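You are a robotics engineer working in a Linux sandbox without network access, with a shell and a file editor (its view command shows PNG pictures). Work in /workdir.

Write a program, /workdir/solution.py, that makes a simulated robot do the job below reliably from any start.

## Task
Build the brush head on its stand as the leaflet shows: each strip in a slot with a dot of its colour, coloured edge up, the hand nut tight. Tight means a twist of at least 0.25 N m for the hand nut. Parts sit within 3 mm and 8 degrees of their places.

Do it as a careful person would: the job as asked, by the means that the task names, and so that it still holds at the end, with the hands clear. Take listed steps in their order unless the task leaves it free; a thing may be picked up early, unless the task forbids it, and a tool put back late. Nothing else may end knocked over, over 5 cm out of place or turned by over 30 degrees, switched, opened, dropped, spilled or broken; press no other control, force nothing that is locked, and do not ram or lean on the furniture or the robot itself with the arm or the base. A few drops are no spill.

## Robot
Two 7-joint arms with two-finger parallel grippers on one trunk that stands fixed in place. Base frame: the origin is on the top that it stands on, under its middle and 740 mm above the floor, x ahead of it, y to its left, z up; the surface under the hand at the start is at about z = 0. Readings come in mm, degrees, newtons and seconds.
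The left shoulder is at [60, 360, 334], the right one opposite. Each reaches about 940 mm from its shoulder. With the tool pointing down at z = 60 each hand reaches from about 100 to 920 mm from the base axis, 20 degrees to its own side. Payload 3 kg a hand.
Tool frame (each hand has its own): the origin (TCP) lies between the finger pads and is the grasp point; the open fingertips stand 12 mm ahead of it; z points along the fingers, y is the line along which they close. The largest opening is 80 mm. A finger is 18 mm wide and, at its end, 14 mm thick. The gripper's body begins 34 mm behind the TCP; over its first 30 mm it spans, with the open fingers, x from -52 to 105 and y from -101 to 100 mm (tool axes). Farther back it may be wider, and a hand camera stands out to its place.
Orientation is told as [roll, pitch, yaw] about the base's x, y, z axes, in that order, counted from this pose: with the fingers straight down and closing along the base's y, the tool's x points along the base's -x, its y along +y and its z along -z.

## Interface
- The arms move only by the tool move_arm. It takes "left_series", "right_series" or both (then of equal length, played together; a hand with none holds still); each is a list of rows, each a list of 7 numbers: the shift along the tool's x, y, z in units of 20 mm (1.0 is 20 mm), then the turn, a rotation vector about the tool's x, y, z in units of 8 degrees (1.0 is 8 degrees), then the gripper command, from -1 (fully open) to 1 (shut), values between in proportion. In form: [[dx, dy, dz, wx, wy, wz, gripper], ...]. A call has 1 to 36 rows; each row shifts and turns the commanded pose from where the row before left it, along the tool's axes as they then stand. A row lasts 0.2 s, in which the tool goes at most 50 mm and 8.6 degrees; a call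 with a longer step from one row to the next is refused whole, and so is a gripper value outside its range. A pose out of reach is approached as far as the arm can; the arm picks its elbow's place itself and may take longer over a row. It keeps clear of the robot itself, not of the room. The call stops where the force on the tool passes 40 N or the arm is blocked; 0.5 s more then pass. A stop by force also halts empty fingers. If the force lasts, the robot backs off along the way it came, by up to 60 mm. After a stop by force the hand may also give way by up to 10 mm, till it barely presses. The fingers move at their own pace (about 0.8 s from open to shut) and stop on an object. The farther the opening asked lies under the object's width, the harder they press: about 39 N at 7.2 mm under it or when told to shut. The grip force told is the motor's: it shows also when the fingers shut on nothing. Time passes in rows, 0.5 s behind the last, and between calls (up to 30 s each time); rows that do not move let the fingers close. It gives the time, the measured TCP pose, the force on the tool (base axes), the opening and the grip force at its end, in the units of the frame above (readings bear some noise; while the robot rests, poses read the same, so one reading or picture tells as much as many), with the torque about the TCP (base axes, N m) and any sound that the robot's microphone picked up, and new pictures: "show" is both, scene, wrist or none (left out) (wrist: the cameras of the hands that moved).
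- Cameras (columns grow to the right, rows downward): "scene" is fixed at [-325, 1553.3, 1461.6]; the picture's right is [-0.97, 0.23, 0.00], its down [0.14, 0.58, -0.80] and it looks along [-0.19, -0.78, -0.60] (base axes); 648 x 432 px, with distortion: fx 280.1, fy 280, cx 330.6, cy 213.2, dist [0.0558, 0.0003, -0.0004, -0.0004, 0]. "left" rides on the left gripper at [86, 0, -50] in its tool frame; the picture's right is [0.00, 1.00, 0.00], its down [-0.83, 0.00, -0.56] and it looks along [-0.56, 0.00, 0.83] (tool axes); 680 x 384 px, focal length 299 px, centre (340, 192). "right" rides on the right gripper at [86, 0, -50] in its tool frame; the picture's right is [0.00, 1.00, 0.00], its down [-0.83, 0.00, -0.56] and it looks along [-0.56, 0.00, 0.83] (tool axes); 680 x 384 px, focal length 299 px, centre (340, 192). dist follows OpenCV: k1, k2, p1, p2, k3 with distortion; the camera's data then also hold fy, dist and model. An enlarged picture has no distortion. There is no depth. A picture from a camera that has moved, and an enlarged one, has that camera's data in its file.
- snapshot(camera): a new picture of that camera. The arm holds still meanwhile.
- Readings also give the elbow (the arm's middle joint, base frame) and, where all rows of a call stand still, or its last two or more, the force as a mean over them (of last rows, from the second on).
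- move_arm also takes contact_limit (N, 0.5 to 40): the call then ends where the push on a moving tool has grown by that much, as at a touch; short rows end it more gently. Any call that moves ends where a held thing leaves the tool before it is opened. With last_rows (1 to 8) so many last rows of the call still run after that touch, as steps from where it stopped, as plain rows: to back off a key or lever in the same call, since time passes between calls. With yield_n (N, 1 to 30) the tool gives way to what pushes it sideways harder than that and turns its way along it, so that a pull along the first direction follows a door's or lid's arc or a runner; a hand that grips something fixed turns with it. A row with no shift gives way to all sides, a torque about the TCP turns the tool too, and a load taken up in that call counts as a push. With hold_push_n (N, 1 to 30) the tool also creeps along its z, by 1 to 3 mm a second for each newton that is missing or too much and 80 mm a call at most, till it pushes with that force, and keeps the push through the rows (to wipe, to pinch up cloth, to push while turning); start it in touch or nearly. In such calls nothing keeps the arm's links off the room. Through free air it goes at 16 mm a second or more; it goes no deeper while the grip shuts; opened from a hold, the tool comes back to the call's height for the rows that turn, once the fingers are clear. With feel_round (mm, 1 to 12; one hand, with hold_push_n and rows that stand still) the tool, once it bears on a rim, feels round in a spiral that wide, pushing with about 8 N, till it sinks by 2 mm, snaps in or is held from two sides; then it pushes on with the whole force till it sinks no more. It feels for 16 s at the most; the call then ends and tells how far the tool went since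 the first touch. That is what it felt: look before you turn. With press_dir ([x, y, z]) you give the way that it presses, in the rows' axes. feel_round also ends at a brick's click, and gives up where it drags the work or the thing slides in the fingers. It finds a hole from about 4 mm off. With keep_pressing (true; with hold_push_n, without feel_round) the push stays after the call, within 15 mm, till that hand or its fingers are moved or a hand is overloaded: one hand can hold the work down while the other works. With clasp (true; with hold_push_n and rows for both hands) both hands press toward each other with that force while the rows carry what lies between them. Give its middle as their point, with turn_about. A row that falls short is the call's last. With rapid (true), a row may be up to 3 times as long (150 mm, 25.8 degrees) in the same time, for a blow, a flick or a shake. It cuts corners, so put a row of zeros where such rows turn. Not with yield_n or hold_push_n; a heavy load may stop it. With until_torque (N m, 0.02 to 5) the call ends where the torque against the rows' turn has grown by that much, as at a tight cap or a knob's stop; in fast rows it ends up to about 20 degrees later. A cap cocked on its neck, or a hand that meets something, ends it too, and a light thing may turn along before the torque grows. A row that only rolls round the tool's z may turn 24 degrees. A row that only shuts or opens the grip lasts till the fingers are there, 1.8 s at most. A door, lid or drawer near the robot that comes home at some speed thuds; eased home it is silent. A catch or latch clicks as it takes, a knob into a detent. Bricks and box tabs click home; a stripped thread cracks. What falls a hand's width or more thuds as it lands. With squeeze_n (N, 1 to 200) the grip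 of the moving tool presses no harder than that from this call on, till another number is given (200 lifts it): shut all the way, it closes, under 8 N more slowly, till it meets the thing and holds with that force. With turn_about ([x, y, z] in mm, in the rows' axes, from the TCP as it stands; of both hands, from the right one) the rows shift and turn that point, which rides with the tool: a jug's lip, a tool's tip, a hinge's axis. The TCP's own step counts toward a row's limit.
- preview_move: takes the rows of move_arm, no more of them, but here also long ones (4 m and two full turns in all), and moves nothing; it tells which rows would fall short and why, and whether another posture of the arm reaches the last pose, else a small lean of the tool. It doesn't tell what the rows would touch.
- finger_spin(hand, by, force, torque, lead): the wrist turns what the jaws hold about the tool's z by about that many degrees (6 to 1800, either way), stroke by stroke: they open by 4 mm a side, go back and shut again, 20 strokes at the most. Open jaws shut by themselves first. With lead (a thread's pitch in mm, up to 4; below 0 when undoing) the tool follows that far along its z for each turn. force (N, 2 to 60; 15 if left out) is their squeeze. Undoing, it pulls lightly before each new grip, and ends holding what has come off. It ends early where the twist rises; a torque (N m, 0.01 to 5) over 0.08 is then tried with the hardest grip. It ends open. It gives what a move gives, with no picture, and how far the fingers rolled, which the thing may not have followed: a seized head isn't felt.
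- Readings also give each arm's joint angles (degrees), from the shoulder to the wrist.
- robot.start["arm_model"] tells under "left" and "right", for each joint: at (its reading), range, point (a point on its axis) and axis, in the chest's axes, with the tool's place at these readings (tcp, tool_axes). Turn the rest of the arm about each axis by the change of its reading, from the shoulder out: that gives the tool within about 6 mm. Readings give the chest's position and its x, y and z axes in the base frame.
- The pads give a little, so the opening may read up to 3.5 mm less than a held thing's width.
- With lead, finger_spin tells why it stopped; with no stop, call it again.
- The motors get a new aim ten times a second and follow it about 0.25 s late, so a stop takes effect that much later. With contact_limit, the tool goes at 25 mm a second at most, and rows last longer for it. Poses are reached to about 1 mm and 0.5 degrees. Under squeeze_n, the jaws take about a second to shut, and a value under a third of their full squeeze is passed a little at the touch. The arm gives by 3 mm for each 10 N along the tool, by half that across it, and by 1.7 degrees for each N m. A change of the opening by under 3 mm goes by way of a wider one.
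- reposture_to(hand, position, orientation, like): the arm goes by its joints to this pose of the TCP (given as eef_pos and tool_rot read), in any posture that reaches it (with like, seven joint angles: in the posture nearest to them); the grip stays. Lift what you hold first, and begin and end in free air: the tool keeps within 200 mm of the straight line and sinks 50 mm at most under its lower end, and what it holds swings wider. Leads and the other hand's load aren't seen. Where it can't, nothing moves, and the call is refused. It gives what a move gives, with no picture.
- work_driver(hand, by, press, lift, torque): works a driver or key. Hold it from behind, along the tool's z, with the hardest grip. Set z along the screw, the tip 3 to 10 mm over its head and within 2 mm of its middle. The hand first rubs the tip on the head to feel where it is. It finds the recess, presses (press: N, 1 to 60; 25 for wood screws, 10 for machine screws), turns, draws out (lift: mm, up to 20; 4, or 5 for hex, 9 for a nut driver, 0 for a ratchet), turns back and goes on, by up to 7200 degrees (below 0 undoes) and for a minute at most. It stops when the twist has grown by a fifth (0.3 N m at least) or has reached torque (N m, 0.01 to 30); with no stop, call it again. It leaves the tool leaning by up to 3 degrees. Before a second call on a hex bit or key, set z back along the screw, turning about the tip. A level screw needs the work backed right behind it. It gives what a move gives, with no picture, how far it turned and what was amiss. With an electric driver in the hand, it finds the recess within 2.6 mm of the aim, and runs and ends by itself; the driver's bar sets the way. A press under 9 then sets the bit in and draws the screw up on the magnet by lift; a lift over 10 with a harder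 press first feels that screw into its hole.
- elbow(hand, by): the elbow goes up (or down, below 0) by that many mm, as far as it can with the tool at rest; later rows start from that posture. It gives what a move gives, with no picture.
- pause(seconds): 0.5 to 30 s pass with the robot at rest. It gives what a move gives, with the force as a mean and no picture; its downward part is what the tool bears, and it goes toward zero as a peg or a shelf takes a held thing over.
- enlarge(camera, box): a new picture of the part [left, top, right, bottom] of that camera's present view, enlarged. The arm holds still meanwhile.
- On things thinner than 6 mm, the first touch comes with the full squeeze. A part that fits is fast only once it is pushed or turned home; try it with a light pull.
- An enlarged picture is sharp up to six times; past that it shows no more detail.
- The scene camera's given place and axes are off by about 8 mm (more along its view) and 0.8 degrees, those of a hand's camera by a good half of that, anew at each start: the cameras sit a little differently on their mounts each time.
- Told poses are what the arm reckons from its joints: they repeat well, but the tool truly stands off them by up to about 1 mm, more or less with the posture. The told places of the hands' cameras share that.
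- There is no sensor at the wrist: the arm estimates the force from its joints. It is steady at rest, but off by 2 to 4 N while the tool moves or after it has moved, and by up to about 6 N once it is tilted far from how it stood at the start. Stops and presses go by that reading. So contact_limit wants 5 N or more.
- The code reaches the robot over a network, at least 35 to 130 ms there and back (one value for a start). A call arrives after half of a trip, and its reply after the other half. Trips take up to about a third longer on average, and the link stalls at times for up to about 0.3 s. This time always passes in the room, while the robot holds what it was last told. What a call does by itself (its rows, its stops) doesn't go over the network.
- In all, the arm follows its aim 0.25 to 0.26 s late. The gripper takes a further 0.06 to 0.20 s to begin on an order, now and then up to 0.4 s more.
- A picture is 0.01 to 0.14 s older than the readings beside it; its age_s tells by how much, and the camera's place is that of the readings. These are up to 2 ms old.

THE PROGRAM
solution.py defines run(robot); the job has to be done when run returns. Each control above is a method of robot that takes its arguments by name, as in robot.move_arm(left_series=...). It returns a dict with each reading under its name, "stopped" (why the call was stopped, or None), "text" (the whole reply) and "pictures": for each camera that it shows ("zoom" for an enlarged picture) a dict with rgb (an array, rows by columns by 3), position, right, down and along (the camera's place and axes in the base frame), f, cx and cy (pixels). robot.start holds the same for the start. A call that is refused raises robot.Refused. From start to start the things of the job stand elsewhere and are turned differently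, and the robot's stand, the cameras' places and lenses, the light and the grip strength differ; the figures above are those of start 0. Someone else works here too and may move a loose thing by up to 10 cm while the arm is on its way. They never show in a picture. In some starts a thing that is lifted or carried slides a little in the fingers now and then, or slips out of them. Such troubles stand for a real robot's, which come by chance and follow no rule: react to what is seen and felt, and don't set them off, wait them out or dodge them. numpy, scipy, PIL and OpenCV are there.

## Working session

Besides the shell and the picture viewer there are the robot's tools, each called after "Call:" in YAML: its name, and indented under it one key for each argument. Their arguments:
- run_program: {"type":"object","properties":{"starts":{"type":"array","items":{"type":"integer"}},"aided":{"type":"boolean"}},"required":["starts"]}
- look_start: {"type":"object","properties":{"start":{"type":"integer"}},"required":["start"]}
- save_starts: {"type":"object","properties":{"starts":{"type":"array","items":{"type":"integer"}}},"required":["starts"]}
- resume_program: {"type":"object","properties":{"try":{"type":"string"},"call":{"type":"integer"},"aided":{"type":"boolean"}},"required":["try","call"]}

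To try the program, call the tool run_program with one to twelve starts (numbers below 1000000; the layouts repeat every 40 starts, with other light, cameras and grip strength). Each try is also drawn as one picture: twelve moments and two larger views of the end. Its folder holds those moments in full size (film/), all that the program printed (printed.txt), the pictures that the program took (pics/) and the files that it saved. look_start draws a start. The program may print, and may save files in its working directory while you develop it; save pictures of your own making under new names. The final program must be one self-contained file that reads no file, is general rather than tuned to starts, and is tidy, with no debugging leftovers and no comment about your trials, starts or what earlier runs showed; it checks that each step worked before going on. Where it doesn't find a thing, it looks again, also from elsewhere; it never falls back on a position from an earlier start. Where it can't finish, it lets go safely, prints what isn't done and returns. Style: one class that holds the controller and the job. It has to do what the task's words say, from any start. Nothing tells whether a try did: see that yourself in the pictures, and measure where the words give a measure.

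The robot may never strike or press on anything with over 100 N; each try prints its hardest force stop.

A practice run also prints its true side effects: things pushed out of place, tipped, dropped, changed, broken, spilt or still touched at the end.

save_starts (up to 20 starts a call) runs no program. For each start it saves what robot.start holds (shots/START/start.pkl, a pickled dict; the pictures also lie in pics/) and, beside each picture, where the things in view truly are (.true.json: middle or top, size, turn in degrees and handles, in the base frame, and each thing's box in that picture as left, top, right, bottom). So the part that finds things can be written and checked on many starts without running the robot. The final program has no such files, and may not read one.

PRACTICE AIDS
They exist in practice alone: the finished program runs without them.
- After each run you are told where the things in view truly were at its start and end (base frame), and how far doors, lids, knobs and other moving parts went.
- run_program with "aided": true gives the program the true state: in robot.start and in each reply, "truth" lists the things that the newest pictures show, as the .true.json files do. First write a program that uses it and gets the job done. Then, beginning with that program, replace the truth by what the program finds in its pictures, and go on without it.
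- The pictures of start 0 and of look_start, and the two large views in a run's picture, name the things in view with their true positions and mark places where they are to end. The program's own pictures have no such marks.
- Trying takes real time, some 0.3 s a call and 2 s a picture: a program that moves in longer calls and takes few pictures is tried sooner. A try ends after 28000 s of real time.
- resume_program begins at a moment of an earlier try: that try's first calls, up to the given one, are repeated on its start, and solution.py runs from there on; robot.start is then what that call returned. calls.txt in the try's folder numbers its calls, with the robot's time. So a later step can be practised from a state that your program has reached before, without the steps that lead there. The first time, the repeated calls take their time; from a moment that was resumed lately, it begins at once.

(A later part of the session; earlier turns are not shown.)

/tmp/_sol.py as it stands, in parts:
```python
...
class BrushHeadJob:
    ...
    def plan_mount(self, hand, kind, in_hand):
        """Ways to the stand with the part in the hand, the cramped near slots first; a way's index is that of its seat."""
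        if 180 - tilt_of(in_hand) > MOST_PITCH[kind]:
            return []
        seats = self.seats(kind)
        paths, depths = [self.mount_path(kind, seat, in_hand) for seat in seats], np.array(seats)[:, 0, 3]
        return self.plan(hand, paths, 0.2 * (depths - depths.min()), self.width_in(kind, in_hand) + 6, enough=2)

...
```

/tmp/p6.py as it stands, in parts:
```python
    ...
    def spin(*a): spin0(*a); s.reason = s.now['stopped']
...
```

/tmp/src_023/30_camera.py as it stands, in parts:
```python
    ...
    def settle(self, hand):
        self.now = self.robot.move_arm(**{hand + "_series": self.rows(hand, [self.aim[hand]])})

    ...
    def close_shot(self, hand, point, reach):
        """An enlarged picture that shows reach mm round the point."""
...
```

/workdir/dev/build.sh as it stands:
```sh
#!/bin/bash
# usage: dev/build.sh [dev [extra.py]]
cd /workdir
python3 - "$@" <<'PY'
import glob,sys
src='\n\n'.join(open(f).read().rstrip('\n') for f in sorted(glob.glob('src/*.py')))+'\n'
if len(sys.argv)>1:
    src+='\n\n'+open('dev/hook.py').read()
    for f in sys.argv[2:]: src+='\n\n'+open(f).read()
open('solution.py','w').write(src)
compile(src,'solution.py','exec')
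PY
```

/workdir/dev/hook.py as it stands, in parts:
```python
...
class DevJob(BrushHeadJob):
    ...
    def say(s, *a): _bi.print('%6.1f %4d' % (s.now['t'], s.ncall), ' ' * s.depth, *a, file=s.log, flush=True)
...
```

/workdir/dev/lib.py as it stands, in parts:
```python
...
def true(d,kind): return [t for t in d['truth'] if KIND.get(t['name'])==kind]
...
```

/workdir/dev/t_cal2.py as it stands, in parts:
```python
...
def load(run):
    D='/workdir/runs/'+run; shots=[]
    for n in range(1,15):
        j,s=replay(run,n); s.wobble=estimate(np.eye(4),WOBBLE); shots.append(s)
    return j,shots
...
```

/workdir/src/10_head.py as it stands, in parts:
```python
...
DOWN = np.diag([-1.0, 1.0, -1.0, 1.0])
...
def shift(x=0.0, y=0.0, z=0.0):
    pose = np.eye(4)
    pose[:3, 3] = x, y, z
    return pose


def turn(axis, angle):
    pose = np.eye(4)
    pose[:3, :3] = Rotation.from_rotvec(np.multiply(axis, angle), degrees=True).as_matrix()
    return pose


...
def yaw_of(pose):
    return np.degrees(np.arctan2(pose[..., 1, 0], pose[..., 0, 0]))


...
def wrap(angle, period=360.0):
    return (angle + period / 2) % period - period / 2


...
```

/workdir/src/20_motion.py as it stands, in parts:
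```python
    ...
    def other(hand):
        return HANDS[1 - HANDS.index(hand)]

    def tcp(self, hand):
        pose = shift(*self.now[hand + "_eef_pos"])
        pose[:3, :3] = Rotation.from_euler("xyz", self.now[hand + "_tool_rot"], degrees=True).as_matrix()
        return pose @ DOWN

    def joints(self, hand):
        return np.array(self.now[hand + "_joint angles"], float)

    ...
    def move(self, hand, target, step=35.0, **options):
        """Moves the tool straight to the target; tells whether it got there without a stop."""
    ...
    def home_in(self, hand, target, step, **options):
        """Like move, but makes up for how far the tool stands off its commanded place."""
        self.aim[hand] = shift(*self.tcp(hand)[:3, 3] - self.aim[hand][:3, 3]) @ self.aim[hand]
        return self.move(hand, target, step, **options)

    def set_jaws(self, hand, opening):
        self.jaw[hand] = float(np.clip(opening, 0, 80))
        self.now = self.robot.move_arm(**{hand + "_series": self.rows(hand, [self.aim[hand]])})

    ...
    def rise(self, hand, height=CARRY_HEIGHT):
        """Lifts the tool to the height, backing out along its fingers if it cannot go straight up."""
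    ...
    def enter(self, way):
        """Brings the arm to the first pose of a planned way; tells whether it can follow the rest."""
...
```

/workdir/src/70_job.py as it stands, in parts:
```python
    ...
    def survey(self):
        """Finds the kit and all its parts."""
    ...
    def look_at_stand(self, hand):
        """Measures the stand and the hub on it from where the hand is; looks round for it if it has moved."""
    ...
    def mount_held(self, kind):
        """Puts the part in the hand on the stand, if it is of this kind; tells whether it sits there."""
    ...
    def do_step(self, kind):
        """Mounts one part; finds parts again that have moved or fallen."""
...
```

```bash
cd /workdir; for d in runs/032_* runs/040_* runs/039_* runs/043_*; do echo "$d first $(stat -c %y $d/pics/$(ls $d/pics | head -1) | cut -c12-19) s001 $(stat -c %y $d/s001.pkl | cut -c12-19) log $(stat -c %y $d/log.txt | cut -c12-19) $(tail -1 $d/printed.txt | grep -o 't=[0-9]* calls.*')"; done; for d in runs/040_*; do echo $d $(grep -oE "\[?(left|right) c[0-9]+ \[3[0-9.]+ +[0-9.]+ 1[0-9.]+ ?\]" $d/log.txt | cut -d' ' -f1 | sort | uniq -c) $(grep -E "plan_mount (left|right) ring" $d/log.txt | head -2 | cut -c14-110); done; python3 -c "
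import json,glob
print(json.load(open(glob.glob('shots/0/*scene*.true.json')[0] if glob.glob('shots/0/*scene*.true.json') else glob.glob('shots/0/pics/*scene*.true.json')[0])))" | cut -c1-1500
```

```text
runs/032_start1010 first 00:00:00 s001 04:43:17 log 05:45:37 t=2260 calls=1186 shots=208 cpu=807
runs/032_start1012 first 00:00:00 s001 04:43:47 log 05:11:42 t=986 calls=665 shots=113 cpu=48
runs/032_start1013 first 00:00:00 s001 04:43:16 log 05:16:10 t=1094 calls=740 shots=117 cpu=56
runs/032_start1014 first 00:00:00 s001 04:43:39 log 05:10:58 t=1016 calls=652 shots=121 cpu=55
runs/032_start1015 first 00:00:00 s001 04:44:14 log 05:10:25 t=962 calls=619 shots=110 cpu=47
runs/032_start1016 first 00:00:00 s001 04:44:13 log 05:10:07 t=935 calls=612 shots=110 cpu=51
runs/032_start1017 first 00:00:00 s001 04:44:29 log 05:08:22 t=923 calls=614 shots=116 cpu=49
runs/032_start1018 first 00:00:00 s001 04:43:07 log 05:18:13 t=1141 calls=779 shots=117 cpu=57
runs/032_start1019 first 00:00:00 s001 04:43:42 log 05:10:23 t=995 calls=653 shots=121 cpu=63
runs/032_start1020 first 00:00:00 s001 04:43:56 log 05:09:26 t=933 calls=590 shots=111 cpu=49
runs/032_start1021 first 00:00:00 s001 04:43:10 log 05:10:10 t=950 calls=641 shots=110 cpu=47
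runs/032_start1022 first 00:00:00 s001 04:44:35 log 05:18:50 t=1198 calls=779 shots=122 cpu=82
runs/040_start13 first 00:00:00 s001 08:23:34 log 08:32:43 t=1097 calls=815 shots=80 cpu=45
runs/040_start17 first 00:00:00 s001 08:23:35 log 08:32:10 t=986 calls=788 shots=77 cpu=39
runs/040_start20 first 00:00:00 s001 08:23:46 log 08:31:45 t=1026 calls=770 shots=73 cpu=37
runs/040_start21 first 00:00:00 s001 08:23:30 log 08:31:19 t=984 calls=748 shots=69 cpu=34
runs/040_start25 first 00:00:00 s001 08:23:34 log 08:32:14 t=1009 calls=797 shots=79 cpu=42
runs/040_start3 first 00:00:00 s001 08:23:54 log 08:31:35 t=988 calls=727 shots=67 cpu=37
runs/040_start32 first 00:00:00 s001 08:24:05 log 08:32:31 t=1022 calls=808 shots=80 cpu=44
runs/040_start34 first 00:00:00 s001 08:23:50 log 08:30:59 t=951 calls=748 shots=69 cpu=32
runs/040_start4 first 00:00:00 s001 08:23:55 log 08:31:16 t=987 calls=745 shots=69 cpu=34
runs/039_start1 first 00:00:00 s001 08:09:57 log 08:12:52 t=487 calls=302 shots=36 cpu=25
runs/039_start13 first 00:00:00 s001 08:10:17 log 08:13:32 t=540 calls=322 shots=38 cpu=27
runs/039_start3 first 00:00:00 s001 08:09:58 log 08:13:09 t=533 calls=313 shots=36 cpu=24
runs/039_start4 first 00:00:00 s001 08:09:58 log 08:12:36 t=500 calls=297 shots=33 cpu=24
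runs/039_start6 first 00:00:00 s001 08:09:58 log 08:12:31 t=478 calls=294 shots=33 cpu=23
runs/043_start25 first 00:00:00 s001 10:01:35 log 10:11:28 t=971 calls=654 shots=85 cpu=44
runs/043_start4 first 00:00:00 s001 10:01:35 log 10:09:42 t=985 calls=589 shots=69 cpu=32
runs/040_start13 40 left 34 right = plan_mount left ring [0. 0. 0.] -> (<way left c6 [365.7 194.9 127.5] lean0 yaw60>,<way left c6 = plan_mount right ring [0. 0. 0.] -> (<way right c4 [365.7 194.9 127.5] lean0 yaw60>,<way right
runs/040_start17 27 left 42 right = plan_mount left ring [0. 0. 0.] -> (<way left c4 [365.1 95.4 127.5] lean0 yaw-30>,<way left c = plan_mount right ring [0. 0. 0.] -> (<way right c4 [365.1 95.4 127.5] lean0 yaw-120>,<way rig
runs/040_start20 34 left 36 right = plan_mount left ring [0. 0. 0.] -> (<way left c4 [365.2 95. 127.7] lean0 yaw-30>,<way left c = plan_mount right ring [0. 0. 0.] -> (<way right c4 [365.2 95. 127.7] lean0 yaw-150>,<way rig
runs/040_start21 26 left 22 right = plan_mount left ring [0. 0. 0.] -> (<way left c4 [364.9 94. 127.6] lean0 yaw-30>,<way left c = plan_mount right ring [0. 0. 0.] -> (<way right c4 [364.9 94. 127.6] lean0 yaw-120>,<way rig
runs/040_start25 24 left 39 right = plan_mount left ring [0. 0. 0.] -> (<way left c4 [365.3 95. 127.6] lean0 yaw-30>,<way left c = plan_mount right ring [0. 0. 0.] -> (<way right c4 [365.3 95. 127.6] lean0 yaw60>,<way right
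runs/040_start3 16 left 24 right = plan_mount left ring [0. 0. 0.] -> (<way left c6 [365.8 195.1 127.6] lean0 yaw60>,<way left c6 = plan_mount right ring [0. 0. 0.] -> (<way right c4 [365.8 195.1 127.6] lean0 yaw60>,<way right
runs/040_start32 23 left 42 right = plan_mount left ring [0. 0. 0.] -> (<way left c7 [364.6 194.9 127.6] lean0 yaw60>,<way left c7 = plan_mount right ring [0. 0. 0.] -> (<way right c4 [364.6 194.9 127.6] lean0 yaw60>,<way right
runs/040_start34 28 left 29 right = plan_mount left ring [0. 0. 0.] -> (<way left c4 [365.2 45.1 127.5] lean0 yaw-60>,<way left c = plan_mount right ring [0. 0. 0.] -> (<way right c4 [365.2 45.1 127.5] lean0 yaw-150>,<way rig
runs/040_start4 32 left 39 right = plan_mount left ring [0. 0. 0.] -> (<way left c4 [365.2 94.9 127.6] lean0 yaw-30>,<way left c = plan_mount right ring [0. 0. 0.] -> (<way right c4 [365.2 94.9 127.6] lean0 yaw-120>,<way rig
{'time_s': 0.0, 'things': [{'name': 'slotted hub', 'centre': [428.0, 354.0, 37.0], 'size': [58.0, 58.0, 50.0], 'yaw': 92.0, 'tilt': 0, 'foot_top_z': [12.0, 62.0], 'box': [147, 300, 163, 314]}, {'name': 'end flange', 'centre': [203.0, 379.0, 13.0], 'size': [56.0, 53.0, 8.0], 'yaw': 176.0, 'tilt': 20, 'foot_top_z': [0.0, 27.0], 'box': [193, 300, 204, 309]}, {'name': 'spacer ring', 'centre': [438.0, -2.0, 20.0], 'size': [32.0, 30.0, 16.0], 'yaw': -108.0, 'tilt': 0, 'foot_top_z': [12.0, 28.0], 'box': [166, 262, 172, 267]}, {'name': 'red brush strip', 'centre': [318.0, 255.0, 37.0], 'size': [58.0, 9.0, 49.0], 'yaw': -90.0, 'tilt': 0, 'foot_top_z': [12.0, 61.0], 'box': [177, 283, 182, 296]}, {'name': 'blue brush strip', 'centre': [318.0, -65.0, 37.0], 'size': [58.0, 9.0, 49.0], 'yaw': -90.0, 'tilt': 0, 'foot_top_z': [12.0, 61.0], 'box': [187, 248, 191, 259]}, {'name': 'red brush strip', 'centre':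 [362.0, 255.0, 37.0], 'size': [58.0, 9.0, 49.0], 'yaw': -90.0, 'tilt': 0, 'foot_top_z': [12.0, 61.0], 'box': [169, 285, 175, 297]}, {'name': 'blue brush strip', 'centre': [362.0, -65.0, 37.0], 'size': [58.0, 9.0, 49.0], 'yaw': -90.0, 'tilt': 0, 'foot_top_z': [12.0, 61.0], 'box': [179, 248, 184, 260]}, {'name': 'red brush strip', 'centre': [406.0, 255.0, 37.0], 'size': [58.0, 9.0, 49.0], 'yaw': -90.0, 'tilt': 0, 'foot_top_z': [12.0, 61.0], 'box': [160, 286, 167, 299]}, {'name': 'blue brush strip', 'centre': [406.0, -65.0, 37.0], 'size': [58.0, 9.0, 49.0], 'yaw': -90.0, 'tilt': 0, 'foot_top_
```

```bash
cd /workdir; cat > dev/x_sel.py <<'EOF'
PLANS = [['w+x', 'w-x', 'w+y', 'w-y', 'r', 'f'], ['none', 'w0', 'w0', 'r', 'r', 'p'], ['r', 'w-y', 'f', 'w+x', 'w0', 'wd'],
         ['f', 'p', 'wd', 'w-x', 'w+y', 'r'], ['wd', 'wd', 'r', 'f', 'w0', 'none'], ['p', 'w+y', 'w0', 'f', 'w-x', 'wd']]
class Probe(DevJob):
    def tr(s, hand):
        t = s.robot.snapshot(camera=hand)['truth']; out = {}
        for one in sorted(t, key=lambda one: one['centre'][2]): out[one['name']] = one
        return out
    def room(s, hand, sense=1):
        arm = s.arm[hand]
        limit = arm.high[6] if sense * (arm.axes[6] @ arm.tool[:3, 2]) > 0 else arm.low[6]
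        return abs(limit - s.joints(hand)[6]) - 7
    def strokes(s, hand, total):
        sense, left = np.sign(total), abs(total)
        def turns(a, lead, g):
            n = int(np.ceil(abs(a) / 23)); return [[0, 0, lead * a / n / 240 / 20, 0, 0, a / n / 8, g]] * n
        while left > 1:
            a = max(min(left, s.room(hand, sense)), 0); left -= a
            back = 45 * int((s.room(hand, -sense) + a) / 45) if left > 1 else 0
            rows = (turns(sense * a, 1, 1) if a > 0 else []) + [[0, 0, 0, 0, 0, 0, 1]]
            if back: rows += [[0, 0, 0, 0, 0, 0, -0.3]] * 3 + turns(-sense * back, 0, -0.3) + [[0, 0, 0, 0, 0, 0, -0.3]]
            s.now = s.robot.move_arm(**{hand + '_series': [[float(v) for v in r] for r in rows]})
            if s.now['stopped']: print('[%s]' % s.now['stopped'][:70], end=''); s.aim[hand] = s.tcp(hand); s.set_jaws(hand, 0); return
            s.aim[hand] = s.aim[hand] @ shift(z=sense * a / 240) @ turn(Z, sense * (a - back))
            s.set_jaws(hand, 0)
    def treat(s, hand, how):
        if how == 'none': return
        ways = s.plan_mount(hand, 'washer', DOWN @ shift(z=-8))
        way = next((w for w in ways if s.enter(w)), None)
        if way is None: print('noway', end=' '); return
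        s.settle(hand); s.look_at_stand(hand)
        z = {'w': 141.1, 'r': 131.0, 'f': 117.5, 'p': 146.0}[how[0]]
        s.set_jaws(hand, {'w': 44, 'r': 44, 'f': 70, 'p': 14}[how[0]])
        at = shift(*s.stand.pose[:3, 3] + z * Z) @ turn(Z, yaw_of(way.path[1] @ DOWN) + s.rng.uniform(-9, 9)) @ DOWN
        s.move(hand, shift(z=40) @ at, 15); s.move(hand, shift(z=4) @ at, 5, contact_limit=10); s.home_in(hand, at, 1); s.home_in(hand, at, 1)
        if how == 'p':
            s.move(hand, shift(z=-14) @ at, 1, contact_limit=32)
        else:
            s.set_jaws(hand, 0)
            if how in ('r', 'f', 'wd'): s.move(hand, shift(z=3) @ s.aim[hand], 1)
            s.move(hand, s.aim[hand] @ turn(Z, s.rng.uniform(-18, 18)))
            if how[1:2] in ('+', '-'): s.move(hand, shift(*(1.2 if how[1] == '+' else -1.2) * np.eye(3)['xy'.index(how[2])]) @ s.aim[hand], 0.5)
            s.set_jaws(hand, 70 if how == 'f' else 44)
        s.move(hand, shift(z=55) @ at, 10); s.move(hand, way.path[0], 25); s.settle(hand)
        s.close_shot(hand, s.stand.pose[:3, 3] + 132 * Z, 24)
    def leave_on_stand(s, part, way, seat):
        if part.kind != 'nut': return super().leave_on_stand(part, way, seat)
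        hand = part.hand
        if s.held is None: return False
        y0 = s.tr(hand)['hand nut']['yaw']; xy = s.aim[hand][:2, 3].copy()
        s.now = s.robot.finger_spin(hand=hand, by=100, force=15, torque=0.3, lead=1.5); s.aim[hand], s.jaw[hand] = s.tcp(hand), s.now[hand + '_opening']
        def grip():
            nut = s.tr(hand)['hand nut']; h = yaw_of(s.aim[hand])
            pose = turn(Z, h + wrap(nut['yaw'] - h, 45) + 180) @ DOWN; pose[:3, 3] = *xy, nut['centre'][2] + 7
            s.set_jaws(hand, 52); s.move(hand, pose, 5); s.set_jaws(hand, 0)
            return nut
        grip(); s.strokes(hand, 1850)
        s.now = s.robot.finger_spin(hand=hand, by=600, force=15, torque=0.5, lead=1.5); s.aim[hand], s.jaw[hand] = s.tcp(hand), s.now[hand + '_opening']
        stop = '' if 'rose' in (s.now['stopped'] or '') else '?' + str(s.now['stopped'])[:20]
        nut = grip()
        print('%s w%s r%s f%s h%s=%d/%d%s' % (s.how, *s.yaws, nut['centre'][2], 2160 + wrap(y0 - nut['yaw']), stop), end=' | ')
        s.say('RESULT', s.how, s.yaws, nut['centre'][2], 2160 + wrap(y0 - nut['yaw']))
        if not s.todo: s.set_jaws(hand, 54); raise KeyboardInterrupt
        s.strokes(hand, -1900)
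        s.spin(hand, -1, 1.0); s.set_jaws(hand, 0)
        if not s.move(hand, shift(z=36) @ s.aim[hand], 5, contact_limit=12): print('stuck'); raise KeyboardInterrupt
        s.rise(hand)
        s.how = s.todo.pop(0); s.treat(s.other(hand), s.how)
        return s.mount_held('nut')
    def lower_onto(s, seat):
        if s.held.kind == 'nut':
            t = s.tr(s.held.hand); g = lambda n: int(t[n]['yaw']) if n in t and t[n]['centre'][2] > 85 else '?'
            s.yaws = [g(n) for n in ('thick washer', 'spacer ring', 'end flange', 'slotted hub')]
        return super().lower_onto(seat)
    def run(s):
        key = int(abs(s.now['left_eef_pos'][0]) * 10 + abs(s.now['right_eef_pos'][1]) * 10)
        s.rng = np.random.default_rng(key); s.todo = list(PLANS[key % 6]); s.how = 'base'
        s.survey()
        try:
            for kind in ('ring', 'flange', 'hub', 'flange', 'ring', 'washer', 'nut'): s.do_step(kind)
        except KeyboardInterrupt: pass
DevJob = Probe
EOF
dev/build.sh dev dev/x_sel.py; cat src/30_camera.py | sed -n 1,92p | grep -n "def "; python3 - <<'EOF'
import json,glob,pickle
for n in (1,3,4,6,13,17,20,21,25,32,34,36,12,14,15,16):
    d=pickle.load(open(f'/workdir/shots/{n}/start.pkl','rb'))
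    print(n,int(abs(d['left_eef_pos'][0])*10+abs(d['right_eef_pos'][1])*10)%6,end='; ')
f=glob.glob('/workdir/shots/0/**/*.true.json',recursive=True)
print({t['name']:t['size'] for g in f for t in json.load(open(g))['things']})
EOF
```

```text
4:    def told_camera(picture):
10:    def shot(self, hand, picture):
16:    def camera(self, shot):
19:    def project(self, shot, points):
23:    def cast(self, shot, pixels, height):
29:    def settle(self, hand):
32:    def wide_shot(self, hand):
35:    def close_shot(self, hand, point, reach):
45:    def view_pose(self, hand, target, distance, slant, yaw):
52:    def bearing(self, hand, point):
56:    def take_view(self, hands, target, options, drawback=lambda eyes: 0.0):
71:    def go_look(self, hands, target, distance, slant=0.0, yaw=0.0):
77:    def go_see(self, point, earlier, face=None):
82:        def drawback(eyes):
1 1; 3 5; 4 1; 6 1; 13 3; 17 5; 20 1; 21 2; 25 0; 32 1; 34 5; 36 1; 12 3; 14 4; 15 5; 16 0; {'slotted hub': [58.0, 58.0, 50.0], 'end flange': [56.0, 53.0, 8.0], 'spacer ring': [32.0, 30.0, 16.0], 'red brush strip': [58.0, 9.0, 49.0], 'blue brush strip': [58.0, 9.0, 49.0], 'hand nut': [40.0, 38.0, 16.0], 'leaflet': [420.0, 193.0, 265.0], 'cup hinge': [50.0, 28.0, 62.0], 'dressing stand': [130.0, 130.0, 146.0]}
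```

```bash
cd /workdir; python3 - <<'EOF'
p='dev/x_sel.py'; s=open(p).read()
s=s.replace("""            rows = (turns(sense * a, 1, 1) if a > 0 else []) + [[0, 0, 0, 0, 0, 0, 1]]
            if back: rows += [[0, 0, 0, 0, 0, 0, -0.3]] * 3 + turns""","""            half = [[0, 0, sense * a / 480 / 20, 0, 0, 0, 1]]
            rows = half + (turns(sense * a, 0, 1) if a > 0 else []) + half
            if back: rows += [[0, 0, 0, 0, 0, 0, -0.3]] * 2 + turns""")
open(p,'w').write(s)
import pickle
for n in range(40):
    d=pickle.load(open(f'/workdir/shots/{n}/start.pkl','rb'))
    k=int(abs(d['left_eef_pos'][0])*10+abs(d['right_eef_pos'][1])*10)%6
    if k in (2,4): print(n,k,end='; ')
EOF
dev/build.sh dev dev/x_sel.py; for d in runs/02[2345]_*; do echo -n "${d#runs/}:$(tail -1 $d/printed.txt | grep -o 't=[0-9]*') "; done
```

```text
2 4; 9 4; 14 4; 19 2; 21 2; 23 4; 24 4; 29 2; 022_start1:t=1854 022_start10:t=1916 022_start11:t=570 022_start15:t=1616 022_start18:t=1942 022_start23:t=3757 022_start35:t=1929 022_start38:t=1450 022_start39:t=1668 022_start6:t=1913 022_start7:t=1546 022_start8:t=1454 023_start11:t=1400 023_start17:t=890 023_start19:t=1384 023_start20:t=955 023_start21:t=940 023_start24:t=2 023_start25:t=946 023_start29:t=1008 023_start30:t=2 023_start31:t=948 023_start33:t=1136 023_start34:t=892 024_start11:t=1101 024_start19:t=983 024_start24:t=1448 024_start29:t=1051 024_start30:t=995 024_start33:t=1113 024_start36:t=897 024_start37:t=1049 024_start46:t=1138 024_start51:t=1120 024_start63:t=3077 024_start79:t=1130 025_start63:t=1057 025_start64:t=1230 025_start80:t=1122 025_start81:t=1106 025_start82:t=1404 025_start83:t=1157 025_start84:t=1181 025_start85:t=1159 025_start86:t=1178 025_start87:t=1125 025_start88:t=1128 025_start89:t=2114 
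```

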